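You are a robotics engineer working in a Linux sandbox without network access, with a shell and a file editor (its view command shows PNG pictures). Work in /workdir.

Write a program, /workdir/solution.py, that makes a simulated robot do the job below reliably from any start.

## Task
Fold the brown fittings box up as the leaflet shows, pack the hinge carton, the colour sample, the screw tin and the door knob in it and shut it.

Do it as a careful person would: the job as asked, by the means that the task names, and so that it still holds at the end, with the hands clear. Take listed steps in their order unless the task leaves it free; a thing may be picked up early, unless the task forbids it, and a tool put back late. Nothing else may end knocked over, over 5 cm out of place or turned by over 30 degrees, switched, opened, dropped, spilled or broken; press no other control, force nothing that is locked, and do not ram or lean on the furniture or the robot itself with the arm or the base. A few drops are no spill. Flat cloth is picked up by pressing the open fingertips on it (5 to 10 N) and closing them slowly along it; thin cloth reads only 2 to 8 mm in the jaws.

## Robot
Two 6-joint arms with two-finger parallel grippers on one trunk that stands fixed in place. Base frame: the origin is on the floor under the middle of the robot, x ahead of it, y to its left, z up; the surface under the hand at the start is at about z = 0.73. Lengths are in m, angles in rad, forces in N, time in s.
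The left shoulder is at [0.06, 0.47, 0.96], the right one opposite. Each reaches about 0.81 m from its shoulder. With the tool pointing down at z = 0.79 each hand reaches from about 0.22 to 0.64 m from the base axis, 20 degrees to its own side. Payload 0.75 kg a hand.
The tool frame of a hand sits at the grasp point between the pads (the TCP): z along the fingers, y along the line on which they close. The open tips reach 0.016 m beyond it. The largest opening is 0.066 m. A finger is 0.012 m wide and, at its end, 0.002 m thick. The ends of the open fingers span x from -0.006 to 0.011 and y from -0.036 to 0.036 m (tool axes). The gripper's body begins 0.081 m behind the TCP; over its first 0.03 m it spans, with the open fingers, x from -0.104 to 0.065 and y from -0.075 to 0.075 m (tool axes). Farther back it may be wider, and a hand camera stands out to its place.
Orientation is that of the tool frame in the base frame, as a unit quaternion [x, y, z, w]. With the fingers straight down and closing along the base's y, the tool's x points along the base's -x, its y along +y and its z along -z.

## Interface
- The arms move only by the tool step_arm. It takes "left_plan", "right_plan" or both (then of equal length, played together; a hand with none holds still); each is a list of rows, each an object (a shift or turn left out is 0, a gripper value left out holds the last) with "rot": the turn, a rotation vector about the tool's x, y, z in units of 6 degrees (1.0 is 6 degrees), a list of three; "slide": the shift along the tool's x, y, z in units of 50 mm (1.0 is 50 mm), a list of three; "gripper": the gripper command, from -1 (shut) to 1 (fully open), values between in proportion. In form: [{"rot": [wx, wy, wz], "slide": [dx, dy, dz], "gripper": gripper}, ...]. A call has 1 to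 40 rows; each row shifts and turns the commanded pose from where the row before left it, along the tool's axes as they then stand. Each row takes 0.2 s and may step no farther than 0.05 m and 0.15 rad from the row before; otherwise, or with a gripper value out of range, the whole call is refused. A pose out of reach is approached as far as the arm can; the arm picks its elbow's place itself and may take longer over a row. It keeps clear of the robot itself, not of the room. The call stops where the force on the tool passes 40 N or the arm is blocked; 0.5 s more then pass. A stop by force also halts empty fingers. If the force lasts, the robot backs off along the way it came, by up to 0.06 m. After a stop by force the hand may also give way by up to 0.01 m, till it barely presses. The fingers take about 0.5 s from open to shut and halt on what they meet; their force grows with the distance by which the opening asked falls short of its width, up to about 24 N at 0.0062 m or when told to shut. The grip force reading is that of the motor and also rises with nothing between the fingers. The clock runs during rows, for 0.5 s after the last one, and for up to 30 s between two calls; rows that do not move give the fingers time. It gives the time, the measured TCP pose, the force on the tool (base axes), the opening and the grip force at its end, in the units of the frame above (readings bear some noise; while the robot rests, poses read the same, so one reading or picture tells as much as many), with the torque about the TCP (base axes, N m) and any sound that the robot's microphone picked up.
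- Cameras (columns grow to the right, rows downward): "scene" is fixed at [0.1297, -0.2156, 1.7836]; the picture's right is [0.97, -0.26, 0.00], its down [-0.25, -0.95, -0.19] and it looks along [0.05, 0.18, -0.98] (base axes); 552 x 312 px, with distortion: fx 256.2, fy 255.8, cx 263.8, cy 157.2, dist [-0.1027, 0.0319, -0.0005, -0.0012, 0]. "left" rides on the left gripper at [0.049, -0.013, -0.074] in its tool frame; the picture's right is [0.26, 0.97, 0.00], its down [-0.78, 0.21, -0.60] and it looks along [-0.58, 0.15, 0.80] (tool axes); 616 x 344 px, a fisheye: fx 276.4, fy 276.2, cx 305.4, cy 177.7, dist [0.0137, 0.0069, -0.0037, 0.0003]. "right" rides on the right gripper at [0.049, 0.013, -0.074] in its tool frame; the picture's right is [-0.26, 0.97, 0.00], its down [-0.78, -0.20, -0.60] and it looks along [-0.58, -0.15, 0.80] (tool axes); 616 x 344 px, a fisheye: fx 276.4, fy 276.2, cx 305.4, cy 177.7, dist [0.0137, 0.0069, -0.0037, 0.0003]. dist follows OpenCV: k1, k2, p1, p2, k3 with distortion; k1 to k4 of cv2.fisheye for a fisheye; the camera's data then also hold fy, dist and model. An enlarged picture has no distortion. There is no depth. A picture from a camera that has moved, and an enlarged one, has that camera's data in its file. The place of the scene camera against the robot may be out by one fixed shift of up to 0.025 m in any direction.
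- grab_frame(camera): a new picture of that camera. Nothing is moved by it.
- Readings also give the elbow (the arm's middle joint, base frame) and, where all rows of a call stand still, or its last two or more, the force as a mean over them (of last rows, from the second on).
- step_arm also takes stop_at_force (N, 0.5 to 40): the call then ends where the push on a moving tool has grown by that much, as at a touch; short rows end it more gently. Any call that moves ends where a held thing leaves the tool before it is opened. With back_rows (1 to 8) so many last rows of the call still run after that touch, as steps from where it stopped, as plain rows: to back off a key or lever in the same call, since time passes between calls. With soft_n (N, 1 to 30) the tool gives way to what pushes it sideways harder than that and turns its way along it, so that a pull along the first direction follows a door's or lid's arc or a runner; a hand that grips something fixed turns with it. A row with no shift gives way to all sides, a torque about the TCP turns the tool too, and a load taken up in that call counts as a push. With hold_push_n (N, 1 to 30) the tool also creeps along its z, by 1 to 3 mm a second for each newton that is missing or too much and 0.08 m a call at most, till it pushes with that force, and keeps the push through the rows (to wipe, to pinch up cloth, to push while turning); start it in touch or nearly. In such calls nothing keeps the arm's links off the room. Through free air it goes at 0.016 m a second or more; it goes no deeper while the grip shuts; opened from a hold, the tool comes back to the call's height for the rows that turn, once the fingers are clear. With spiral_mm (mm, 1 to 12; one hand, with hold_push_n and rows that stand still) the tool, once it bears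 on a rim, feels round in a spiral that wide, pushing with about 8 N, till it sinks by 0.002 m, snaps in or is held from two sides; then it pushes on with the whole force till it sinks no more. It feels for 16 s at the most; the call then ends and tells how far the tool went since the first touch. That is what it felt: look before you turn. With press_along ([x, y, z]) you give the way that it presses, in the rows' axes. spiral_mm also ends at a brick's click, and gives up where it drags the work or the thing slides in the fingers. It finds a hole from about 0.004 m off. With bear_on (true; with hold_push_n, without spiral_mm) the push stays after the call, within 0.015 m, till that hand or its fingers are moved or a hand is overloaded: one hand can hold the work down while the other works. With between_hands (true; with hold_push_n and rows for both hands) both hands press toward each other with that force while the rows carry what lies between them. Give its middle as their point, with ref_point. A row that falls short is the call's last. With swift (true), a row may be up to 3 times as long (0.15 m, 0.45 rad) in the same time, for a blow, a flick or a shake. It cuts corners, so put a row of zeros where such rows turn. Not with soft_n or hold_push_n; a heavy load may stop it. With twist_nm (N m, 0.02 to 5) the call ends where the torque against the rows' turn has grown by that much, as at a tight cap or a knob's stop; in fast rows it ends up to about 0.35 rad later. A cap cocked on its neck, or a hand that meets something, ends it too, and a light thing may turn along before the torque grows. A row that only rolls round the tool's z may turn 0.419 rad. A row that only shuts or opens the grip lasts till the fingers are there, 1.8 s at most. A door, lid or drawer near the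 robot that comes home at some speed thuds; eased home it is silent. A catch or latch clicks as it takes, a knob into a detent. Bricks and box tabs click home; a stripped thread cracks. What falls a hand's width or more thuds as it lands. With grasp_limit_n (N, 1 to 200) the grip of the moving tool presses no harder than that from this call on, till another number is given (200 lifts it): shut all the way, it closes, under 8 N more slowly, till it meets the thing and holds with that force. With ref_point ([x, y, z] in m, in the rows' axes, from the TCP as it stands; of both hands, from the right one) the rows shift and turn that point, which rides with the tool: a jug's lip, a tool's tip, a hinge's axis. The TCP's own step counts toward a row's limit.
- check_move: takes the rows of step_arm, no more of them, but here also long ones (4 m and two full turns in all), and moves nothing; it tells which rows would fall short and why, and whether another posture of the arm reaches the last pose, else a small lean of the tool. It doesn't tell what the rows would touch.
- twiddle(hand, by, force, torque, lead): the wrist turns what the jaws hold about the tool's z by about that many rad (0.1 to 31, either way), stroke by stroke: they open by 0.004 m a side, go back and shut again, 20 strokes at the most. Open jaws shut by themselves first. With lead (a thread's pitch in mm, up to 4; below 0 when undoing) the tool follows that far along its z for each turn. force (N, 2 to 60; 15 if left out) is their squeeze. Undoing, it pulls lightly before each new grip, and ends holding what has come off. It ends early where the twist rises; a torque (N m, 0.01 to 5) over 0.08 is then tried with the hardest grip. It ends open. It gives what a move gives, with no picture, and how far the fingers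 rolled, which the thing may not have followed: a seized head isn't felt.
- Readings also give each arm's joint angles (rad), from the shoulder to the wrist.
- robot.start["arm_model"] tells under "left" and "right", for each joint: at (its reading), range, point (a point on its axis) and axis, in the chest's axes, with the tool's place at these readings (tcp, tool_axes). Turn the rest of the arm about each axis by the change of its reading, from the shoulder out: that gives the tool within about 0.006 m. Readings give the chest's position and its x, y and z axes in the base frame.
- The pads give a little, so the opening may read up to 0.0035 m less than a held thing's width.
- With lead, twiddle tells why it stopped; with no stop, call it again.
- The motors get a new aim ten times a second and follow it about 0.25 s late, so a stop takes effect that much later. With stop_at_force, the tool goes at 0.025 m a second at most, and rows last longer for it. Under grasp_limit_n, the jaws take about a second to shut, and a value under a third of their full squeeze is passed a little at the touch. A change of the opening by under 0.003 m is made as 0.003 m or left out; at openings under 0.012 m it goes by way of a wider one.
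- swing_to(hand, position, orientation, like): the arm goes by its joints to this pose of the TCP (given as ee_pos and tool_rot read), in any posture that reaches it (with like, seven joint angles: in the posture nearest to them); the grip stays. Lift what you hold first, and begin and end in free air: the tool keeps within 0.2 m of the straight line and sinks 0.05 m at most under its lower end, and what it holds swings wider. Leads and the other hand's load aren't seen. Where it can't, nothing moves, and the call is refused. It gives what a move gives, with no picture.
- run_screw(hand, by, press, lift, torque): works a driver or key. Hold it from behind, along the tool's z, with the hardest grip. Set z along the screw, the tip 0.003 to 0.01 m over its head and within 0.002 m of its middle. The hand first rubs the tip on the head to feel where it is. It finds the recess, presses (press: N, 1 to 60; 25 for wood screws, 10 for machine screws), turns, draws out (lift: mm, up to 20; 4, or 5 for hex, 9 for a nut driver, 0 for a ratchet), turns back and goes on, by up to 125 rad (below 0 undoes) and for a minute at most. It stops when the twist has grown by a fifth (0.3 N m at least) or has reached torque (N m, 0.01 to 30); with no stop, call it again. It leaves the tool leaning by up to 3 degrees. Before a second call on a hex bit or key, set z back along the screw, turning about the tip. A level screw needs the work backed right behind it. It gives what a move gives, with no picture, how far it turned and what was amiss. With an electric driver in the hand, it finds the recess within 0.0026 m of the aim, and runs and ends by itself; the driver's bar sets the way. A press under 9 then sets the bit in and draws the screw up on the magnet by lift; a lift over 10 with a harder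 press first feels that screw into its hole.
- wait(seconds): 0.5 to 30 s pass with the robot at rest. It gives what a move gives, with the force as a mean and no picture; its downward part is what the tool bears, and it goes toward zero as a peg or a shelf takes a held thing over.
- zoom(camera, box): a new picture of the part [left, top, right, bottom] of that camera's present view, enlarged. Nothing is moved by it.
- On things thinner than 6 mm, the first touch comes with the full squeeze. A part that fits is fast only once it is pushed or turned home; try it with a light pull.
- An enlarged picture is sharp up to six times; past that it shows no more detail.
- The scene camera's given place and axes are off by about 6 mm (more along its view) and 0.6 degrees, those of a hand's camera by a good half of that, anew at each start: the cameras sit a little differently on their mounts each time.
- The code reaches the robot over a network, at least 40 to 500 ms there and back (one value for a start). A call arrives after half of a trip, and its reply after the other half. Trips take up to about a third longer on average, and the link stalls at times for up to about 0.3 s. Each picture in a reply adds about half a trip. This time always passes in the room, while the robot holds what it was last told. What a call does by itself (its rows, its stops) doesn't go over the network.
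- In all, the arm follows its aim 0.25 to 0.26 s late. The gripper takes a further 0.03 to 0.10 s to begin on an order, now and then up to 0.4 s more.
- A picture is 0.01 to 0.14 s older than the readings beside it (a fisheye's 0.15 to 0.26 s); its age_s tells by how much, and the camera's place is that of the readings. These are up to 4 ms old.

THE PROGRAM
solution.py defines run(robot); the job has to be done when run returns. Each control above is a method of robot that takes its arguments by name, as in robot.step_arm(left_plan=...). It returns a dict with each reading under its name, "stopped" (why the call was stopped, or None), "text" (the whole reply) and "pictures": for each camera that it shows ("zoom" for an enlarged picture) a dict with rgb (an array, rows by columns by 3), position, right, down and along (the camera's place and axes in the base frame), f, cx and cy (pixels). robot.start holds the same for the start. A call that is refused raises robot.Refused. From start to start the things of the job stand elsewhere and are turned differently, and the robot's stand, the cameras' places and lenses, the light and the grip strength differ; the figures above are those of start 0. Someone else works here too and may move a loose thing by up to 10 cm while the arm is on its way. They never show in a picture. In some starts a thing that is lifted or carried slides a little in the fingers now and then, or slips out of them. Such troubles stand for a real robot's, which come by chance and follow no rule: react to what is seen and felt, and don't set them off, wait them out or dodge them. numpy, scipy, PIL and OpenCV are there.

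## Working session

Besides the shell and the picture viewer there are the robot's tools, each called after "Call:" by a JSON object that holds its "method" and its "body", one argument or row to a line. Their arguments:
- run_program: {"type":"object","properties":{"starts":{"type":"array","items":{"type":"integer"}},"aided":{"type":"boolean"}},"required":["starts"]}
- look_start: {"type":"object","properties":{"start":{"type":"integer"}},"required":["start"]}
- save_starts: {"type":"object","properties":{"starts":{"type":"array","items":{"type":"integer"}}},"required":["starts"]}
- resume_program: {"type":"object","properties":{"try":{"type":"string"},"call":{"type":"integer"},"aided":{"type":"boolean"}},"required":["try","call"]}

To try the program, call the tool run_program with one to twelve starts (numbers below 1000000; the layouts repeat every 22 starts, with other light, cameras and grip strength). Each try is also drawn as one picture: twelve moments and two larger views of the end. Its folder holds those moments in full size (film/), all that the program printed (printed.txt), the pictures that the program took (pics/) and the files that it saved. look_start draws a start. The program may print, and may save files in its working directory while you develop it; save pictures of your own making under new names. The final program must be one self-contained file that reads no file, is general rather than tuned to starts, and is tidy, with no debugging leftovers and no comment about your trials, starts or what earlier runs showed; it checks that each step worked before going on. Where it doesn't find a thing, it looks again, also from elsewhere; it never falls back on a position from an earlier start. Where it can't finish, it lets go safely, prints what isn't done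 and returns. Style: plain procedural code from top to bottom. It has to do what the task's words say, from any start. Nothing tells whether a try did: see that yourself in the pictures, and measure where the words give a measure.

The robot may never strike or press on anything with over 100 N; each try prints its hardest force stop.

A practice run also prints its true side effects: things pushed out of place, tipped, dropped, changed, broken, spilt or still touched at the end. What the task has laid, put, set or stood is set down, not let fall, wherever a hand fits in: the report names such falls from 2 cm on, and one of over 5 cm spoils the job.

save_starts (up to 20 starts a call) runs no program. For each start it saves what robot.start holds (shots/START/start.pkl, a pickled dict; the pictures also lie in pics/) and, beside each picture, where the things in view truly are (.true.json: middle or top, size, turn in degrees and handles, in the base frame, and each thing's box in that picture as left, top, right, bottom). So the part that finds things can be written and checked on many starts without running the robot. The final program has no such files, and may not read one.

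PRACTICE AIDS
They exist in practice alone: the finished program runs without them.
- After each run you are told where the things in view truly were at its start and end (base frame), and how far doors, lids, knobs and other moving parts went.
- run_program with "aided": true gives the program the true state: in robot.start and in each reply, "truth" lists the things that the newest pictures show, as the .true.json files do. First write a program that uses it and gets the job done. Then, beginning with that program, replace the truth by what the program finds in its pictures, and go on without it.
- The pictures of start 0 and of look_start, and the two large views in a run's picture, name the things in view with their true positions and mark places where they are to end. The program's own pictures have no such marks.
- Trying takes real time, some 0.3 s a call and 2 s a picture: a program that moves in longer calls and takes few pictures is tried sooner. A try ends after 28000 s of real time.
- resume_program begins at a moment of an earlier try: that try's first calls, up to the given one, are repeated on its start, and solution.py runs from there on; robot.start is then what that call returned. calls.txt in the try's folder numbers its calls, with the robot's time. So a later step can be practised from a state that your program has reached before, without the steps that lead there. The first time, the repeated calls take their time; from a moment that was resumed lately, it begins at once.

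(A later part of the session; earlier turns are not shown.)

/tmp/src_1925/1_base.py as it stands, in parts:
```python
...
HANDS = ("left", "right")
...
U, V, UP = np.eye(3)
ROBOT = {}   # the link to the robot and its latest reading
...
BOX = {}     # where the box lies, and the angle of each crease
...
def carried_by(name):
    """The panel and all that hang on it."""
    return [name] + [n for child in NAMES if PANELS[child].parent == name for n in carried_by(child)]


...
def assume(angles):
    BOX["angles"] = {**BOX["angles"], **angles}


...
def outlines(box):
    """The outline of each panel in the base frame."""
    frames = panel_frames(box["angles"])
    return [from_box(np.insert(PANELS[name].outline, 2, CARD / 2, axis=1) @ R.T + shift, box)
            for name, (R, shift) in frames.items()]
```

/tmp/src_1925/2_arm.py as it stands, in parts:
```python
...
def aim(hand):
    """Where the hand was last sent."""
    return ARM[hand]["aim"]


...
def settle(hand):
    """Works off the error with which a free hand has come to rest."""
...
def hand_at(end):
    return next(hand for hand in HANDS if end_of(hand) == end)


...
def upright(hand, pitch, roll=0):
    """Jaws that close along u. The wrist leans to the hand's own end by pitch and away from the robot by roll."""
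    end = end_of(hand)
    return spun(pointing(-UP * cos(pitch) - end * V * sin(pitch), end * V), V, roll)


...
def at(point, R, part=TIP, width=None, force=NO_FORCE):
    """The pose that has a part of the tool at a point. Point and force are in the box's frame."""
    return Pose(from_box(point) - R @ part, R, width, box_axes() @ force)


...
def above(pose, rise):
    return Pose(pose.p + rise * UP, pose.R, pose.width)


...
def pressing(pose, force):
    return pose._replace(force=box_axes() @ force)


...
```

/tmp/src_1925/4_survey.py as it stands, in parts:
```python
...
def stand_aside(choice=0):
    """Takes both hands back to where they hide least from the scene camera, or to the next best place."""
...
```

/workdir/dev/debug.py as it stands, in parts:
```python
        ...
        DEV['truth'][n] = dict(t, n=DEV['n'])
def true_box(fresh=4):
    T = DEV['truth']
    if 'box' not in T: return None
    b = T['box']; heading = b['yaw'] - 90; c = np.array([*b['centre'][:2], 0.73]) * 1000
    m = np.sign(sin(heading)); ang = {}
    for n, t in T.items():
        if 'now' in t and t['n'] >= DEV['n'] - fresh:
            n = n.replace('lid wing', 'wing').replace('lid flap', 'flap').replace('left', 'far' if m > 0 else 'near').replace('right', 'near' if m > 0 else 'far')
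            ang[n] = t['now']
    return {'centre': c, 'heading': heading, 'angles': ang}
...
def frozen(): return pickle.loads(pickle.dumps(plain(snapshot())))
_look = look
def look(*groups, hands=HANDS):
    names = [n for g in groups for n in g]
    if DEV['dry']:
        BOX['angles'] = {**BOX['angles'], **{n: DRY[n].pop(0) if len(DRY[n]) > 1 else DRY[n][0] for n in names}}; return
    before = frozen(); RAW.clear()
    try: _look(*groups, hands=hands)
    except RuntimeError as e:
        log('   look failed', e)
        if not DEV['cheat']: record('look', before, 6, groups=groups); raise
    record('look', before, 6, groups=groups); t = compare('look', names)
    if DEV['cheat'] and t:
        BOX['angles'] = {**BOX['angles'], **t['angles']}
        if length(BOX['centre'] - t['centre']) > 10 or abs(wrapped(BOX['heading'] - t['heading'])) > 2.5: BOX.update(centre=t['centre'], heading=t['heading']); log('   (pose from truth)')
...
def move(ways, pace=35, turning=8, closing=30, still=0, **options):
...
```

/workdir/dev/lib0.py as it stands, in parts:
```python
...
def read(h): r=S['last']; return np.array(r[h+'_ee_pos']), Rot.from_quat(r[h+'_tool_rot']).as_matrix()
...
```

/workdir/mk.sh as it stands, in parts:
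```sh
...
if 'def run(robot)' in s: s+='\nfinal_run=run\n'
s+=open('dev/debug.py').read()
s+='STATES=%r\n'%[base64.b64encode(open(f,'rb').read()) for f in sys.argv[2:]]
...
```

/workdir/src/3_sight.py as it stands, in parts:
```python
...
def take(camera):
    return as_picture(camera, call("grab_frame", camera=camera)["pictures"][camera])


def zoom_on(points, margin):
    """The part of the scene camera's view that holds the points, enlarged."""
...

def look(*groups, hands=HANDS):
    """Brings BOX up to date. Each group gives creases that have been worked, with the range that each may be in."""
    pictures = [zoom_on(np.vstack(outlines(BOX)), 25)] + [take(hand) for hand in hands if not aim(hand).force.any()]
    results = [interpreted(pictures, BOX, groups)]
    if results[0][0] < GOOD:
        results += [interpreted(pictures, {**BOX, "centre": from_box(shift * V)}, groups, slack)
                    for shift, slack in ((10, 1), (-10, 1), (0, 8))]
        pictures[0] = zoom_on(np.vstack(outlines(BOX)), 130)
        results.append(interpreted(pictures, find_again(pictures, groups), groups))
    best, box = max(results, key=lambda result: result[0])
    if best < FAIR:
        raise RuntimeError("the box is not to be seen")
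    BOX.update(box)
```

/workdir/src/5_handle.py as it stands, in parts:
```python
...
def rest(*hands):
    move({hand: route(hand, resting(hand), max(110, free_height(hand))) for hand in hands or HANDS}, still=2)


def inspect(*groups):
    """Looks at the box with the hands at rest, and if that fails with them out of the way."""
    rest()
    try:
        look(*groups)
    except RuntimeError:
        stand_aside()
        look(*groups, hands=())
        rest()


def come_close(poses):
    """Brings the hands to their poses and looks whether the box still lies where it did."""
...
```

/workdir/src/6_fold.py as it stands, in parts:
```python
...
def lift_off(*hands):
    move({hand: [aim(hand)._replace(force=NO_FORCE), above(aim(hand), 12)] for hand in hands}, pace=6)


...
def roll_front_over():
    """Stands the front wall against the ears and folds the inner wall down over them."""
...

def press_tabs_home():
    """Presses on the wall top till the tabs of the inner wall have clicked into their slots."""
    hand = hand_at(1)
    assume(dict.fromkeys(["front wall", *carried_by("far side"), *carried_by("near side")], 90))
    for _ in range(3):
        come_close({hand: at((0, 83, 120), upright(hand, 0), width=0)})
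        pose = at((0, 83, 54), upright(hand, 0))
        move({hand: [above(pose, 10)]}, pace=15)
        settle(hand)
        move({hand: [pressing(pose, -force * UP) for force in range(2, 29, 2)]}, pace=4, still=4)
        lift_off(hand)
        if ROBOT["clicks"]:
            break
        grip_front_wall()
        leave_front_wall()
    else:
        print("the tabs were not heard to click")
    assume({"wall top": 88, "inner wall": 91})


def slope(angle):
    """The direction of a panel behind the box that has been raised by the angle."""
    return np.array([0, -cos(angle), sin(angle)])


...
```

Call:
{"method": "resume_program", "body": {
  "try": "094_start169",
  "call": 304,
  "aided": true
}}

```text
start 169: the program ran to its end; ended at 801 s after 126 calls; force stops 0; side effects: none; picture: runs/097_start169/film.png
truly, at the start (base frame, m): brown fittings box middle [0.398, 0.07, 0.731], turned -17.0 degrees; hinge carton middle [0.493, -0.29, 0.741], turned 0.0 degrees; brown fittings box inside top [0.399, 0.072, 0.733], turned -17.0 degrees; colour sample middle [0.373, -0.345, 0.739], turned -113.0 degrees; screw tin middle [0.429, 0.47, 0.74], turned -33.0 degrees; door knob middle [0.279, 0.425, 0.741], turned 146.0 degrees; brown fittings box left back ear middle [0.32, 0.212, 0.731], turned to 0.0 degrees (shut 90.0, open 0.0); brown fittings box left lid wing middle [0.362, 0.314, 0.731], turned to 0.0 degrees (shut 90.0, open 0.0); brown fittings box back wall middle [0.431, 0.177, 0.731], turned to -0.0 degrees (shut 90.0, open 0.0); brown fittings box left front ear middle [0.253, -0.003, 0.731], turned to -0.0 degrees (shut 90.0, open 0.0); brown fittings box inner wall middle [0.347, -0.092, 0.731], turned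 to -0.0 degrees (shut 90.0, open 0.0); brown fittings box wall top middle [0.356, -0.065, 0.731], turned to -0.0 degrees (shut 90.0, open 0.0); brown fittings box lid middle [0.463, 0.279, 0.731], turned to 0.0 degrees (shut 90.0, open 0.0); brown fittings box front wall middle [0.365, -0.037, 0.731], turned to -0.0 degrees (shut 90.0, open 0.0); brown fittings box left side middle [0.286, 0.105, 0.731], turned to 0.0 degrees (shut 90.0, open 0.0); brown fittings box lid flap middle [0.494, 0.377, 0.731], turned to 0.0 degrees (shut 90.0, open 0.0)
truly, at the end (base frame, m): brown fittings box middle [0.38, -0.039, 0.732], turned -4.0 degrees; hinge carton middle [0.572, -0.303, 0.741], turned 150.0 degrees; brown fittings box inside top [0.38, -0.037, 0.733], turned -4.0 degrees; colour sample middle [0.545, -0.404, 0.739], turned -121.0 degrees; screw tin middle [0.429, 0.47, 0.74], turned -33.0 degrees; door knob middle [0.279, 0.425, 0.741], turned 146.0 degrees; brown fittings box lid middle [0.396, 0.18, 0.731], turned to 0.0 degrees (shut 90.0, open 0.0); brown fittings box lid flap middle [0.403, 0.282, 0.732], turned to 0.0 degrees (shut 90.0, open 0.0); brown fittings box left lid wing middle [0.29, 0.191, 0.732], turned to 0.1 degrees (shut 90.0, open 0.0); brown fittings box wall top middle [0.374, -0.122, 0.783], turned to 85.1 degrees (shut 90.0, open 0.0); brown fittings box right lid wing middle [0.503, 0.175, 0.732], turned to 0.1 degrees (shut 90.0, open 0.0); brown fittings box front wall middle [0.374, -0.126, 0.757], turned to 89.5 degrees (shut 90.0, open 0.0); brown fittings box back wall middle [0.388, 0.073, 0.732], turned to -0.0 degrees (shut 90.0, open 0.0); brown fittings box inner wall middle [0.375, -0.119, 0.758], turned to 94.0 degrees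 (shut 90.0, open 0.0); brown fittings box left back ear middle [0.324, 0.049, 0.757], turned to 89.4 degrees (shut 90.0, open 0.0); brown fittings box right back ear middle [0.449, 0.039, 0.757], turned to 89.9 degrees (shut 90.0, open 0.0)
truly, parts that move: brown fittings box left back ear turns from 90 (shut) to 0 (open) degrees: 0 at the start, 0 to 89.4 on the way, 89.4 at the end; brown fittings box left lid wing turns from 90 (shut) to 0 (open) degrees: 0 at the start, 0 to 0.1 on the way, 0.1 at the end; brown fittings box back wall turns from 90 (shut) to 0 (open) degrees: -0 at the start, -5.2 to 1 on the way, -0 at the end; brown fittings box left front ear turns from 90 (shut) to 0 (open) degrees: -0 at the start, -0 to 89.6 on the way, 89.6 at the end; brown fittings box inner wall turns from 90 (shut) to 0 (open) degrees: -0 at the start, -0 to 109.3 on the way, 94 at the end; brown fittings box wall top turns from 90 (shut) to 0 (open) degrees: -0 at the start, -0 to 88.9 on the way, 85.1 at the end; brown fittings box lid turns from 90 (shut) to 0 (open) degrees: 0 at the start, 0 to 4 on the way, 0 at the end; brown fittings box front wall turns from 90 (shut) to 0 (open) degrees: -0 at the start, -0 to 90.5 on the way, 89.5 at the end
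```

```bash
cd /workdir && cut -c1-220 runs/097_start169/log.txt | paste -sd' ' | sed 's/   peek / /g; s/    /\n/g' | cut -c1-200
```

```text
state 304   fw=90 wt=70 iw=108 #309 t626 look box 389 -35 -92.3 err 3.3 4.1 0.7
 press_tabs_home:6 c0 r tip [ 0.1 85.  66. ] err [0.1 2.  2. ] F [ 1. -2.  2.] w 0.0   fw=90 wt=70 iw=108
press_tabs_home:8 c0 r tip [-0.6 82.1 55.4] err [-0.6 -0.9  1.4] F [ 0.  1. 34.] w 0.0   fw=90 wt=70 iw=107
lift_off:1448 c0 r tip [ 0.9 79.8 69. ] err [ 0.9 -3.2  3. ] F [ 2. -3. -3.] w 0.0   fw=90 wt=70 iw=108 >> roll_front_over call 318 t640 #322 t645 look box 391 -35 -92.3 err 4.9 3.9 0.7
 roll_front_over:1636 c0 r tip [ 33.7 201.2  38.6] err [-1.3 -0.3  3.1] F [-4.  1.  3.] w 40.0   fw=90 wt=70 iw=108
roll_front_over:1638 c0 r tip [31.7 71.2 38.3] err [-3.3  0.7  0.8] F [-5.  3.  2.] w 45.0   fw=90 wt=70 iw=107
roll_front_over:1640 c0 r tip [30.5 80.2  5.8] err [-4.5  5.2 -5.7] F [-5.  5.  1.] w 27.9   fw=90 wt=70 iw=107
roll_front_over:1643 c0 r tip [28.8 80.8  8. ] err [-6.2 -1.2 -4. ] F [  9. -11.  -5.] w 12.4   fw=90 wt=67 iw=109
roll_front_over:1644 c0 r tip [28.7 83.  10.8] err [-6.3 -0.  -0.2] F [-7.  6.  1.] w 8.4   fw=90 wt=79 iw=101
roll_front_over:1643 c0 r tip [28.6 82.4  9.4] err [-6.4  0.4 -2.6] F [ 7. -7. -6.] w 8.7   fw=90 wt=78 iw=102
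!! 337 ['heard: click, click']
roll_front_over:1644 c2 r tip [29.7 82.1 11.4] err [-5.3 -0.9  0.4] F [-7.  4.  2.] w 8.4   fw=90 wt=80 iw=100
roll_front_over:1649 c2 r tip [ 31.4  85.2 111.8] err [-3.6  2.2  0.8] F [ 0.  0. -4.] w 39.7   fw=90 wt=80 iw=99
lift_off:1448 c2 r tip [ 31.7  84.9 113.4] err [-3.3  1.9  2.4] F [ 1.  0. -3.] w 39.7   fw=90 wt=80 iw=99 #346 t681 look box 388 -34 -92.8 err 4.6 4.7 0.2 iw=108(99.0) wt=72(80.0) fw=90(89.5) #350 t6
press_tabs_home:6 c2 r tip [-1.6 84.5 66.8] err [-1.6  1.5  2.8] F [ 0. -0.  1.] w 0.0   fw=90 wt=80 iw=99
press_tabs_home:8 c2 r tip [ 0.5 82.7 54.3] err [ 0.5 -0.3  0.3] F [ 2. -4. 32.] w 0.0   fw=90 wt=89 iw=90
lift_off:1448 c2 r tip [-1.1 84.6 66. ] err [-1.1  1.6 -0. ] F [ 0.  0. -5.] w 0.0   fw=89 wt=89 iw=90 >> roll_front_over call 358 t698 #362 t703 look box 389 -35 -92.7 err 5.6 4.1 0.3 iw=108(90.3) wt
roll_front_over:1636 c2 r tip [ 33.6 203.3  35.5] err [-1.4  1.8  0. ] F [-3.  1.  2.] w 40.3   fw=89 wt=89 iw=90
roll_front_over:1638 c2 r tip [33.4 73.1 37.8] err [-1.6  2.6  0.3] F [-5.  4.  1.] w 44.3   fw=89 wt=89 iw=90
roll_front_over:1640 c2 r tip [29.8 81.2  4.3] err [-5.2  6.2 -7.2] F [-6.  5.  2.] w 28.2   fw=89 wt=89 iw=90
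roll_front_over:1643 c2 r tip [29.  80.6  9.3] err [-6.  -1.4 -2.7] F [  8. -12.  -3.] w 12.1   fw=89 wt=87 iw=92
roll_front_over:1644 c2 r tip [28.6 82.4 12.6] err [-6.4 -0.6  1.6] F [-7.  6. -0.] w 8.4   fw=90 wt=87 iw=93
roll_front_over:1643 c2 r tip [28.8 82.7  9.8] err [-6.2  0.7 -2.2] F [ 6. -8. -6.] w 8.7   fw=90 wt=87 iw=94
roll_front_over:1644 c2 r tip [29.5 82.6 11.2] err [-5.5 -0.4  0.2] F [-6.  5.  1.] w 8.4   fw=90 wt=87 iw=94
roll_front_over:1649 c2 r tip [ 31.6  85.7 113.2] err [-3.4  2.7  2.2] F [-1.  0. -4.] w 39.7   fw=90 wt=86 iw=93
lift_off:1448 c2 r tip [ 31.9  85.4 114.8] err [-3.1  2.4  3.8] F [ 1. -0. -4.] w 39.7   fw=90 wt=86 iw=93 #386 t739 look box 386 -34 -93.2 err 3.9 4.5 0.8 iw=108(93.3) wt=72(85.8) fw=90(89.5) #390 t7
press_tabs_home:6 c2 r tip [-2.2 86.7 66.7] err [-2.2  3.7  2.7] F [ 0. -1.  1.] w 0.0   fw=90 wt=86 iw=93
press_tabs_home:8 c2 r tip [ 1.4 83.  53.8] err [ 1.4  0.  -0.2] F [ 3. -2. 34.] w 0.0   fw=90 wt=88 iw=91
lift_off:1448 c2 r tip [ 1.  82.3 66.9] err [ 1.  -0.7  0.9] F [ 1. -1. -4.] w 0.0   fw=89 wt=88 iw=91 >> roll_front_over call 398 t756 #402 t762 look box 387 -35 -93.2 err 4.9 4.1 0.8 iw=108(91.1) wt
roll_front_over:1636 c2 r tip [ 33.1 202.   36. ] err [-1.9  0.5  0.5] F [-4.  1.  3.] w 40.0   fw=89 wt=88 iw=91
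roll_front_over:1638 c2 r tip [31.5 72.7 37.8] err [-3.5  2.2  0.3] F [-4.  3.  2.] w 45.0   fw=89 wt=88 iw=91
roll_front_over:1640 c2 r tip [30.3 81.3  4.9] err [-4.7  6.3 -6.6] F [-5.  6.  1.] w 27.9   fw=89 wt=88 iw=91
roll_front_over:1643 c2 r tip [28.4 81.3 10.4] err [-6.6 -0.7 -1.6] F [  8. -11.  -3.] w 11.8   fw=89 wt=86 iw=93
roll_front_over:1644 c2 r tip [28.4 82.3 12.3] err [-6.6 -0.7  1.3] F [-7.  5.  0.] w 8.4   fw=90 wt=87 iw=94
roll_front_over:1643 c2 r tip [28.  82.3 10.3] err [-7.   0.3 -1.7] F [ 6. -8. -5.] w 8.7   fw=90 wt=86 iw=94
roll_front_over:1644 c2 r tip [28.4 82.9 12.3] err [-6.6 -0.1  1.3] F [-7.  5.  2.] w 8.4   fw=90 wt=86 iw=94
roll_front_over:1649 c2 r tip [ 30.9  84.5 112.2] err [-4.1  1.5  1.2] F [ 1.  0. -3.] w 39.4   fw=90 wt=85 iw=94
lift_off:1448 c2 r tip [ 30.9  84.5 113.9] err [-4.1  1.5  2.9] F [ 1. -2. -4.] w 39.4   fw=90 wt=85 iw=94 #426 t797 look box 384 -35 -93.5 err 4.5 3.9 0.5 iw=108(94.0) wt=72(85.1) fw=90(89.5) #430 t8
```

```bash
cd /workdir && mkdir -p /tmp/src_2110 && cp src/*.py /tmp/src_2110/ && python3 - <<'P'
def sub(f,old,new):
    s=open(f).read(); assert s.count(old)==1,(f,old,s.count(old)); open(f,'w').write(s.replace(old,new))
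f='src/6_fold.py'; s=open(f).read()
old=s[s.index('def press_tabs_home():'):s.index('def slope(angle):')]
sub(f,old,'''def press_tabs_home():
    """Presses the wall top down. If the tabs of the inner wall have not clicked, they are walked on to their slots."""
    hand = hand_at(1)
    assume(dict.fromkeys(["front wall", *carried_by("far side"), *carried_by("near side")], 90))
    come_close({hand: at((0, 83, 120), upright(hand, 0), width=0)})
    pose = at((0, 83, 54), upright(hand, 0))
    move({hand: [above(pose, 10)]}, pace=15)
    settle(hand)
    move({hand: [pressing(pose, -force * UP) for force in range(2, 29, 2)]}, pace=4, still=4)
    lift_off(hand)
    if ROBOT["clicks"]:
        assume({"wall top": 88, "inner wall": 91})
    else:
        roll_front_over()


''')
sub('src/3_sight.py','''def look(*groups, hands=HANDS):
    """Brings BOX up to date. Each group gives creases that have been worked, with the range that each may be in."""
    pictures = [zoom_on(np.vstack(outlines(BOX)), 25)] + [take(hand) for hand in hands if not aim(hand).force.any()]
''','''def overview(margin):
    return zoom_on(np.vstack(outlines(BOX)), margin)


def look(*groups, hands=HANDS, scene=None):
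    """Brings BOX up to date. Each group gives creases that have been worked, with the range that each may be in."""
    pictures = [scene or overview(25)] + [take(hand) for hand in hands if not aim(hand).force.any()]
''')
sub('src/3_sight.py','pictures[0] = zoom_on(np.vstack(outlines(BOX)), 130)','pictures[0] = overview(130)')
sub('src/5_handle.py','''    """Looks at the box with the hands at rest, and if that fails with them out of the way."""
    rest()
    try:
        look(*groups)
''','''    """Looks at the box from above with the hands out of the way, and from its ends with the hands at rest."""
    stand_aside()
    scene = overview(25)
    rest()
    try:
        look(*groups, scene=scene)
''')
sub('dev/debug.py','def look(*groups, hands=HANDS):','def look(*groups, hands=HANDS, scene=None):')
sub('dev/debug.py','''before = frozen(); RAW.clear()
    try: _look(*groups, hands=hands)''','''before = frozen(); RAW[:] = RAW[-1:] if scene else []
    try: _look(*groups, hands=hands, scene=scene)''')
sub('dev/debug.py','def true_box(fresh=4):','def true_box(fresh=5):')
P
grep -n "inspect(" src/*.py; ./mk.sh dev/t3.py
```

```text
src/5_handle.py:240:def inspect(*groups):
src/5_handle.py:292:    inspect()
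src/6_fold.py:94:    inspect({f"{SIDES[s]} side": (0, 96)})
src/6_fold.py:280:    inspect()
src/7_job.py:23:        inspect()
src/7_job.py:132:            inspect(*groups)
```

Call:
{"method": "run_program", "body": {
  "starts": [176,177,178,179,180,181,182,183,184,185,186,187],
  "aided": true
}}

```text
start 176: the program ran to its end; ended at 1357 s after 557 calls; force stops 0; side effects: none; picture: runs/098_start176/film.png
truly, at the start (base frame, m): brown fittings box middle [0.363, 0.109, 0.731], turned 170.0 degrees; hinge carton middle [0.381, -0.343, 0.741], turned -161.0 degrees; brown fittings box inside top [0.362, 0.107, 0.733], turned 170.0 degrees; colour sample middle [0.259, -0.364, 0.739], turned -144.0 degrees; screw tin middle [0.542, 0.311, 0.74], turned -99.0 degrees; door knob middle [0.316, 0.372, 0.741], turned 147.0 degrees; brown fittings box inner wall middle [0.391, 0.276, 0.731], turned to -0.0 degrees (shut 90.0, open 0.0); brown fittings box wall top middle [0.386, 0.248, 0.731], turned to -0.0 degrees (shut 90.0, open 0.0); brown fittings box front wall middle [0.381, 0.22, 0.731], turned to -0.0 degrees (shut 90.0, open 0.0); brown fittings box left front ear middle [0.497, 0.2, 0.731], turned to -0.0 degrees (shut 90.0, open 0.0); brown fittings box right front ear middle [0.266, 0.239, 0.731], turned to -0.0 degrees (shut 90.0, open 0.0); brown fittings box lid middle [0.326, -0.107, 0.731], turned to 0.0 degrees (shut 90.0, open 0.0); brown fittings box right lid wing middle [0.22, -0.093, 0.731], turned to 0.0 degrees (shut 90.0, open 0.0); brown fittings box back wall middle [0.344, -0.002, 0.731], turned to -0.0 degrees (shut 90.0, open 0.0); brown fittings box right back ear middle [0.228, 0.018, 0.731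], turned to 0.0 degrees (shut 90.0, open 0.0); brown fittings box lid flap middle [0.309, -0.208, 0.731], turned to 0.0 degrees (shut 90.0, open 0.0)
truly, at the end (base frame, m): brown fittings box middle [0.392, 0.062, 0.731], turned -176.0 degrees; brown fittings box wall top middle [0.386, 0.145, 0.783], turned to 86.0 degrees (shut 90.0, open 0.0); brown fittings box front wall middle [0.385, 0.148, 0.757], turned to 89.5 degrees (shut 90.0, open 0.0); brown fittings box back wall middle [0.398, -0.026, 0.757], turned to 87.7 degrees (shut 90.0, open 0.0); brown fittings box inner wall middle [0.386, 0.141, 0.758], turned to 93.2 degrees (shut 90.0, open 0.0); brown fittings box right front ear middle [0.323, 0.14, 0.757], turned to 89.6 degrees (shut 90.0, open 0.0); brown fittings box lid flap middle [0.386, 0.137, 0.755], turned to 85.1 degrees (shut 90.0, open 0.0); brown fittings box right back ear middle [0.335, -0.026, 0.757], turned to 89.5 degrees (shut 90.0, open 0.0); brown fittings box lid middle [0.392, 0.055, 0.779], turned to 94.6 degrees (shut 90.0, open 0.0); brown fittings box right lid wing middle [0.307, 0.051, 0.759], turned to 96.0 degrees (shut 90.0, open 0.0); brown fittings box right side middle [0.3, 0.055, 0.757], turned to 89.8 degrees (shut 90.0, open 0.0); brown fittings box left lid wing middle [0.476, 0.063, 0.759], turned to 96.6 degrees (shut 90.0, open 0.0); brown fittings box left side middle [0.483, 0.068, 0.757], turned to 89.7 degrees (shut 90.0, open 0.0); leaflet middle [0.679, -0.016, 0.863], turned -86.0 degrees; concealed hinge middle [0.395, -0.565, 0.752], turned -90.0 degrees; hinge holder middle [0.333, -0.565, 0.742], turned -90.0 degrees
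truly, parts that move: brown fittings box inner wall turns from 90 (shut) to 0 (open) degrees: -0 at the start, -0 to 107.9 on the way, 93.2 at the end; brown fittings box wall top turns from 90 (shut) to 0 (open) degrees: -0 at the start, -0 to 97.7 on the way, 86 at the end; brown fittings box front wall turns from 90 (shut) to 0 (open) degrees: -0 at the start, -0 to 90.5 on the way, 89.5 at the end; brown fittings box left front ear turns from 90 (shut) to 0 (open) degrees: -0 at the start, -28.9 to 149.8 on the way, 89.6 at the end; brown fittings box right front ear turns from 90 (shut) to 0 (open) degrees: -0 at the start, -54.1 to 149.4 on the way, 89.6 at the end; brown fittings box lid turns from 90 (shut) to 0 (open) degrees: 0 at the start, -11.6 to 94.6 on the way, 94.6 at the end; brown fittings box right lid wing turns from 90 (shut) to 0 (open) degrees: 0 at the start, 0 to 160.8 on the way, 96 at the end; brown fittings box back wall turns from 90 (shut) to 0 (open) degrees: -0 at the start, -1.2 to 90.5 on the way, 87.7 at the end

start 177: the program ran to its end; ended at 1285 s after 593 calls; force stops 0; side effects: none; picture: runs/098_start177/film.png
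truly, at the start (base frame, m): brown fittings box middle [0.42, -0.142, 0.731], turned -6.0 degrees; hinge carton middle [0.345, -0.581, 0.741], turned 133.0 degrees; brown fittings box inside top [0.42, -0.14, 0.733], turned -6.0 degrees; colour sample middle [0.445, -0.437, 0.739], turned -20.0 degrees; screw tin middle [0.317, 0.332, 0.74], turned -97.0 degrees; door knob middle [0.521, 0.244, 0.741], turned -120.0 degrees; brown fittings box left back ear middle [0.315, -0.019, 0.731], turned to 0.0 degrees (shut 90.0, open 0.0); brown fittings box left lid wing middle [0.336, 0.09, 0.731], turned to 0.0 degrees (shut 90.0, open 0.0); brown fittings box back wall middle [0.431, -0.03, 0.731], turned to -0.0 degrees (shut 90.0, open 0.0); brown fittings box lid middle [0.442, 0.076, 0.731], turned to 0.0 degrees (shut 90.0, open 0.0); brown fittings box left side middle [0.303, -0.13, 0.731], turned to 0.0 degrees (shut 90.0, open 0.0); brown fittings box lid flap middle [0.453, 0.178, 0.731], turned to 0.0 degrees (shut 90.0, open 0.0); brown fittings box inner wall middle [0.403, -0.311, 0.731], turned to -0.0 degrees (shut 90.0, open 0.0); brown fittings box right lid wing middle [0.549, 0.068, 0.731], turned to 0.0 degrees (shut 90.0, open 0.0); brown fittings box right back ear middle [0.548, -0.043, 0.731], turned to 0.0 degrees (shut 90.0, open 0.0); brown fittings box wall top middle [0.406, -0.283, 0.731], turned to -0.0 degrees (shut 90.0, open 0.0)
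truly, at the end (base frame, m): brown fittings box middle [0.396, -0.048, 0.731], turned -3.0 degrees; brown fittings box inside top [0.396, -0.046, 0.733], turned -3.0 degrees; brown fittings box wall top middle [0.391, -0.132, 0.783], turned to 87.4 degrees (shut 90.0, open 0.0); brown fittings box back wall middle [0.4, 0.039, 0.757], turned to 87.7 degrees (shut 90.0, open 0.0); brown fittings box front wall middle [0.391, -0.135, 0.757], turned to 89.4 degrees (shut 90.0, open 0.0); brown fittings box inner wall middle [0.391, -0.128, 0.758], turned to 91.8 degrees (shut 90.0, open 0.0); brown fittings box lid flap middle [0.392, -0.123, 0.755], turned to 85.1 degrees (shut 90.0, open 0.0); brown fittings box lid middle [0.396, -0.041, 0.779], turned to 94.6 degrees (shut 90.0, open 0.0); brown fittings box left lid wing middle [0.31, -0.039, 0.759], turned to 91.6 degrees (shut 90.0, open 0.0); brown fittings box left side middle [0.304, -0.043, 0.757], turned to 89.9 degrees (shut 90.0, open 0.0); brown fittings box right lid wing middle [0.481, -0.048, 0.759], turned to 95.1 degrees (shut 90.0, open 0.0); brown fittings box right side middle [0.486, -0.053, 0.757], turned to 91.4 degrees (shut 90.0, open 0.0); leaflet middle [0.713, -0.088, 0.863], turned -99.0 degrees
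truly, parts that move: brown fittings box left back ear turns from 90 (shut) to 0 (open) degrees: 0 at the start, -51.6 to 150.4 on the way, 89.5 at the end; brown fittings box left lid wing turns from 90 (shut) to 0 (open) degrees: 0 at the start, -0.1 to 156.5 on the way, 91.6 at the end; brown fittings box back wall turns from 90 (shut) to 0 (open) degrees: -0 at the start, -2.1 to 90.5 on the way, 87.7 at the end; brown fittings box lid turns from 90 (shut) to 0 (open) degrees: 0 at the start, -12.7 to 94.6 on the way, 94.6 at the end; brown fittings box left side turns from 90 (shut) to 0 (open) degrees: 0 at the start, 0 to 152.6 on the way, 89.9 at the end; brown fittings box lid flap turns from 90 (shut) to 0 (open) degrees: 0 at the start, -18 to 115.2 on the way, 85.1 at the end; brown fittings box inner wall turns from 90 (shut) to 0 (open) degrees: -0 at the start, -0 to 108.7 on the way, 91.8 at the end; brown fittings box right lid wing turns from 90 (shut) to 0 (open) degrees: 0 at the start, -0.1 to 164.5 on the way, 95.1 at the end

start 178: the program ran to its end; ended at 1197 s after 541 calls; force stops 0; side effects: none; picture: runs/098_start178/film.png
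truly, at the start (base frame, m): brown fittings box middle [0.396, 0.153, 0.731], turned 159.0 degrees; hinge carton middle [0.458, -0.386, 0.741], turned 179.0 degrees; brown fittings box inside top [0.396, 0.151, 0.733], turned 159.0 degrees; colour sample middle [0.334, -0.338, 0.739], turned 41.0 degrees; screw tin middle [0.65, 0.398, 0.74], turned -29.0 degrees; door knob middle [0.387, 0.433, 0.741], turned -147.0 degrees; brown fittings box front wall middle [0.437, 0.258, 0.731], turned to -0.0 degrees (shut 90.0, open 0.0); brown fittings box wall top middle [0.447, 0.285, 0.731], turned to -0.0 degrees (shut 90.0, open 0.0); brown fittings box inner wall middle [0.457, 0.311, 0.731], turned to -0.0 degrees (shut 90.0, open 0.0); brown fittings box right front ear middle [0.327, 0.3, 0.731], turned to -0.0 degrees (shut 90.0, open 0.0); brown fittings box right side middle [0.287, 0.195, 0.731], turned to 0.0 degrees (shut 90.0, open 0.0); brown fittings box left front ear middle [0.546, 0.216, 0.731], turned to -0.0 degrees (shut 90.0, open 0.0); brown fittings box left side middle [0.506, 0.111, 0.731], turned to 0.0 degrees (shut 90.0, open 0.0); brown fittings box lid middle [0.318, -0.052, 0.731], turned to 0.0 degrees (shut 90.0, open 0.0); brown fittings box back wall middle [0.356, 0.048, 0.731], turned to -0.0 degrees (shut 90.0, open 0.0); brown fittings box lid flap middle [0.281, -0.147, 0.731], turned to 0.0 degrees (shut 90.0, open 0.0)
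truly, at the end (base frame, m): brown fittings box middle [0.393, 0.048, 0.731], turned -178.0 degrees; brown fittings box inside top [0.393, 0.046, 0.733], turned -178.0 degrees; brown fittings box wall top middle [0.39, 0.131, 0.783], turned to 83.1 degrees (shut 90.0, open 0.0); brown fittings box back wall middle [0.396, -0.04, 0.757], turned to 87.7 degrees (shut 90.0, open 0.0); brown fittings box front wall middle [0.39, 0.134, 0.757], turned to 89.5 degrees (shut 90.0, open 0.0); brown fittings box inner wall middle [0.39, 0.127, 0.758], turned to 96.0 degrees (shut 90.0, open 0.0); brown fittings box right back ear middle [0.333, -0.038, 0.757], turned to 89.5 degrees (shut 90.0, open 0.0); brown fittings box lid flap middle [0.39, 0.123, 0.755], turned to 85.2 degrees (shut 90.0, open 0.0); brown fittings box lid middle [0.393, 0.041, 0.779], turned to 94.6 degrees (shut 90.0, open 0.0); brown fittings box right lid wing middle [0.307, 0.04, 0.759], turned to 93.8 degrees (shut 90.0, open 0.0); brown fittings box right side middle [0.301, 0.045, 0.757], turned to 89.8 degrees (shut 90.0, open 0.0); brown fittings box left lid wing middle [0.479, 0.046, 0.759], turned to 93.6 degrees (shut 90.0, open 0.0); brown fittings box left side middle [0.484, 0.051, 0.757], turned to 90.8 degrees (shut 90.0, open 0.0); concealed hinge middle [0.326, -0.515, 0.752], turned -90.0 degrees; concealed hinge middle [0.446, -0.515, 0.752], turned -90.0 degrees; hinge holder middle [0.383, -0.515, 0.742], turned -90.0 degrees
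truly, parts that move: brown fittings box front wall turns from 90 (shut) to 0 (open) degrees: -0 at the start, -0 to 90.5 on the way, 89.5 at the end; brown fittings box wall top turns from 90 (shut) to 0 (open) degrees: -0 at the start, -0 to 97.9 on the way, 83.1 at the end; brown fittings box inner wall turns from 90 (shut) to 0 (open) degrees: -0 at the start, -0 to 110.5 on the way, 96 at the end; brown fittings box right front ear turns from 90 (shut) to 0 (open) degrees: -0 at the start, -41.7 to 150.1 on the way, 89.6 at the end; brown fittings box right side turns from 90 (shut) to 0 (open) degrees: 0 at the start, 0 to 150.1 on the way, 89.8 at the end; brown fittings box left front ear turns from 90 (shut) to 0 (open) degrees: -0 at the start, -47.7 to 149.2 on the way, 89.6 at the end; brown fittings box left side turns from 90 (shut) to 0 (open) degrees: 0 at the start, 0 to 151.5 on the way, 90.8 at the end; brown fittings box lid turns from 90 (shut) to 0 (open) degrees: 0 at the start, -13.5 to 94.6 on the way, 94.6 at the end

start 179: the program ran to its end; ended at 1116 s after 522 calls; force stops 0; side effects: none; picture: runs/098_start179/film.png
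truly, at the start (base frame, m): brown fittings box middle [0.47, 0.04, 0.731], turned 168.0 degrees; hinge carton middle [0.51, -0.357, 0.741], turned 154.0 degrees; brown fittings box inside top [0.469, 0.038, 0.733], turned 168.0 degrees; colour sample middle [0.391, -0.453, 0.739], turned -120.0 degrees; screw tin middle [0.437, 0.325, 0.74], turned -175.0 degrees; door knob middle [0.539, 0.379, 0.741], turned -131.0 degrees; brown fittings box right front ear middle [0.38, 0.175, 0.731], turned to -0.0 degrees (shut 90.0, open 0.0); brown fittings box lid middle [0.423, -0.175, 0.731], turned to 0.0 degrees (shut 90.0, open 0.0); brown fittings box right lid wing middle [0.318, -0.155, 0.731], turned to 0.0 degrees (shut 90.0, open 0.0); brown fittings box back wall middle [0.446, -0.07, 0.731], turned to -0.0 degrees (shut 90.0, open 0.0); brown fittings box wall top middle [0.5, 0.177, 0.731], turned to -0.0 degrees (shut 90.0, open 0.0); brown fittings box front wall middle [0.494, 0.149, 0.731], turned to -0.0 degrees (shut 90.0, open 0.0); brown fittings box right side middle [0.355, 0.065, 0.731], turned to 0.0 degrees (shut 90.0, open 0.0); brown fittings box lid flap middle [0.401, -0.275, 0.731], turned to 0.0 degrees (shut 90.0, open 0.0); brown fittings box right back ear middle [0.331, -0.045, 0.731], turned to 0.0 degrees (shut 90.0, open 0.0); brown fittings box inner wall middle [0.506, 0.205, 0.731], turned to -0.0 degrees (shut 90.0, open 0.0)
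truly, at the end (base frame, m): brown fittings box middle [0.401, 0.052, 0.731], turned -178.0 degrees; brown fittings box inside top [0.401, 0.05, 0.733], turned -178.0 degrees; brown fittings box wall top middle [0.399, 0.136, 0.783], turned to 86.9 degrees (shut 90.0, open 0.0); brown fittings box back wall middle [0.403, -0.035, 0.757], turned to 87.7 degrees (shut 90.0, open 0.0); brown fittings box front wall middle [0.399, 0.139, 0.757], turned to 89.4 degrees (shut 90.0, open 0.0); brown fittings box inner wall middle [0.399, 0.132, 0.758], turned to 92.3 degrees (shut 90.0, open 0.0); brown fittings box lid flap middle [0.399, 0.127, 0.756], turned to 85.4 degrees (shut 90.0, open 0.0); brown fittings box lid middle [0.401, 0.045, 0.78], turned to 94.3 degrees (shut 90.0, open 0.0); brown fittings box right lid wing middle [0.315, 0.045, 0.76], turned to 92.5 degrees (shut 90.0, open 0.0); brown fittings box right side middle [0.31, 0.05, 0.757], turned to 89.9 degrees (shut 90.0, open 0.0); brown fittings box left lid wing middle [0.487, 0.05, 0.76], turned to 92.9 degrees (shut 90.0, open 0.0); brown fittings box left side middle [0.493, 0.055, 0.757], turned to 89.9 degrees (shut 90.0, open 0.0); leaflet middle [0.822, -0.137, 0.863], turned -104.0 degrees; concealed hinge middle [0.425, -0.615, 0.752], turned -90.0 degrees
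truly, parts that move: brown fittings box right front ear turns from 90 (shut) to 0 (open) degrees: -0 at the start, -50.1 to 149.9 on the way, 89.6 at the end; brown fittings box lid turns from 90 (shut) to 0 (open) degrees: 0 at the start, -8.2 to 94.3 on the way, 94.3 at the end; brown fittings box right lid wing turns from 90 (shut) to 0 (open) degrees: 0 at the start, -0.5 to 160 on the way, 92.5 at the end; brown fittings box back wall turns from 90 (shut) to 0 (open) degrees: -0 at the start, -0.7 to 90.5 on the way, 87.7 at the end; brown fittings box wall top turns from 90 (shut) to 0 (open) degrees: -0 at the start, -0 to 97.7 on the way, 86.9 at the end; brown fittings box front wall turns from 90 (shut) to 0 (open) degrees: -0 at the start, -0 to 90.5 on the way, 89.4 at the end; brown fittings box right side turns from 90 (shut) to 0 (open) degrees: 0 at the start, -0.1 to 152.3 on the way, 89.9 at the end; brown fittings box lid flap turns from 90 (shut) to 0 (open) degrees: 0 at the start, -17.1 to 115.6 on the way, 85.4 at the end

start 180: the program ran to its end; ended at 856 s after 410 calls; force stops 0; side effects: none; picture: runs/098_start180/film.png
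truly, at the start (base frame, m): brown fittings box middle [0.417, 0.049, 0.731], turned -176.0 degrees; hinge carton middle [0.487, -0.324, 0.741], turned 168.0 degrees; brown fittings box inside top [0.417, 0.047, 0.733], turned -176.0 degrees; colour sample middle [0.584, -0.453, 0.739], turned 93.0 degrees; screw tin middle [0.569, 0.416, 0.74], turned -51.0 degrees; door knob middle [0.439, 0.391, 0.741], turned 81.0 degrees; brown fittings box right back ear middle [0.308, -0.071, 0.731], turned to 0.0 degrees (shut 90.0, open 0.0); brown fittings box inner wall middle [0.405, 0.218, 0.732], turned to -0.0 degrees (shut 90.0, open 0.0); brown fittings box right lid wing middle [0.326, -0.181, 0.731], turned to 0.0 degrees (shut 90.0, open 0.0); brown fittings box wall top middle [0.407, 0.19, 0.731], turned to -0.0 degrees (shut 90.0, open 0.0); brown fittings box front wall middle [0.409, 0.161, 0.731], turned to 0.0 degrees (shut 90.0, open 0.0); brown fittings box right front ear middle [0.292, 0.153, 0.732], turned to 0.0 degrees (shut 90.0, open 0.0); brown fittings box back wall middle [0.425, -0.063, 0.731], turned to -0.0 degrees (shut 90.0, open 0.0); brown fittings box lid middle [0.433, -0.17, 0.731], turned to 0.0 degrees (shut 90.0, open 0.0); brown fittings box right side middle [0.3, 0.041, 0.731], turned to -0.0 degrees (shut 90.0, open 0.0); brown fittings box left front ear middle [0.526, 0.17, 0.732], turned to 0.0 degrees (shut 90.0, open 0.0)
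truly, at the end (base frame, m): brown fittings box middle [0.387, 0.054, 0.731], turned -177.0 degrees; hinge carton middle [0.491, -0.378, 0.741], turned 180.0 degrees; brown fittings box inside top [0.387, 0.052, 0.733], turned -177.0 degrees; colour sample middle [0.584, -0.453, 0.739], turned 93.0 degrees; screw tin middle [0.569, 0.416, 0.74], turned -51.0 degrees; door knob middle [0.547, 0.333, 0.741], turned 41.0 degrees; brown fittings box wall top middle [0.382, 0.138, 0.783], turned to 84.9 degrees (shut 90.0, open 0.0); brown fittings box inner wall middle [0.382, 0.134, 0.758], turned to 94.3 degrees (shut 90.0, open 0.0); brown fittings box front wall middle [0.382, 0.141, 0.757], turned to 89.5 degrees (shut 90.0, open 0.0); brown fittings box left front ear middle [0.444, 0.141, 0.757], turned to 89.6 degrees (shut 90.0, open 0.0); brown fittings box lid flap middle [0.405, -0.237, 0.846], turned to 1.0 degrees (shut 90.0, open 0.0); brown fittings box right side middle [0.296, 0.049, 0.757], turned to 90.0 degrees (shut 90.0, open 0.0); brown fittings box left side middle [0.479, 0.06, 0.757], turned to 89.9 degrees (shut 90.0, open 0.0); brown fittings box left lid wing middle [0.506, -0.144, 0.798], turned to 0.1 degrees (shut 90.0, open 0.0); brown fittings box right back ear middle [0.329, -0.033, 0.757], turned to 88.9 degrees (shut 90.0, open 0.0); brown fittings box left back ear middle [0.455, -0.025, 0.757], turned to 89.8 degrees (shut 90.0, open 0.0)
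truly, parts that move: brown fittings box right back ear turns from 90 (shut) to 0 (open) degrees: 0 at the start, -38.9 to 150.2 on the way, 88.9 at the end; brown fittings box inner wall turns from 90 (shut) to 0 (open) degrees: -0 at the start, -0 to 108.5 on the way, 94.3 at the end; brown fittings box right lid wing turns from 90 (shut) to 0 (open) degrees: 0 at the start, 0 to 0.1 on the way, 0.1 at the end; brown fittings box wall top turns from 90 (shut) to 0 (open) degrees: -0 at the start, -0 to 97.8 on the way, 84.9 at the end; brown fittings box front wall turns from 90 (shut) to 0 (open) degrees: 0 at the start, 0 to 90.5 on the way, 89.5 at the end; brown fittings box right front ear turns from 90 (shut) to 0 (open) degrees: 0 at the start, -39 to 150.1 on the way, 89.6 at the end; brown fittings box back wall turns from 90 (shut) to 0 (open) degrees: -0 at the start, -1.8 to 32.7 on the way, 31.4 at the end; brown fittings box lid turns from 90 (shut) to 0 (open) degrees: 0 at the start, -2 to 12.2 on the way, -2 at the end
the box is not to be seen; looking again
the box is not to be seen; looking again
the box is not to be seen; looking again
the box is not to be seen; looking again
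Not done: folding the box, packing it, shutting it; the right arm cannot reach where it has to go.

start 181: the program ran to its end; ended at 1150 s after 518 calls; force stops 0; side effects: none; picture: runs/098_start181/film.png
truly, at the start (base frame, m): brown fittings box middle [0.461, -0.015, 0.731], turned -171.0 degrees; hinge carton middle [0.297, -0.492, 0.741], turned -133.0 degrees; brown fittings box inside top [0.461, -0.017, 0.733], turned -171.0 degrees; colour sample middle [0.281, -0.374, 0.739], turned -27.0 degrees; screw tin middle [0.584, 0.226, 0.74], turned -128.0 degrees; door knob middle [0.354, 0.304, 0.741], turned 78.0 degrees; brown fittings box right lid wing middle [0.392, -0.252, 0.731], turned to 0.0 degrees (shut 90.0, open 0.0); brown fittings box lid middle [0.497, -0.231, 0.731], turned to 0.0 degrees (shut 90.0, open 0.0); brown fittings box right front ear middle [0.327, 0.077, 0.731], turned to -0.0 degrees (shut 90.0, open 0.0); brown fittings box lid flap middle [0.514, -0.332, 0.731], turned to 0.0 degrees (shut 90.0, open 0.0); brown fittings box right back ear middle [0.364, -0.145, 0.731], turned to 0.0 degrees (shut 90.0, open 0.0); brown fittings box front wall middle [0.443, 0.096, 0.731], turned to -0.0 degrees (shut 90.0, open 0.0); brown fittings box wall top middle [0.438, 0.124, 0.731], turned to -0.0 degrees (shut 90.0, open 0.0); brown fittings box inner wall middle [0.433, 0.152, 0.731], turned to -0.0 degrees (shut 90.0, open 0.0); brown fittings box back wall middle [0.479, -0.126, 0.731], turned to -0.0 degrees (shut 90.0, open 0.0); brown fittings box right side middle [0.345, -0.034, 0.731], turned to 0.0 degrees (shut 90.0, open 0.0)
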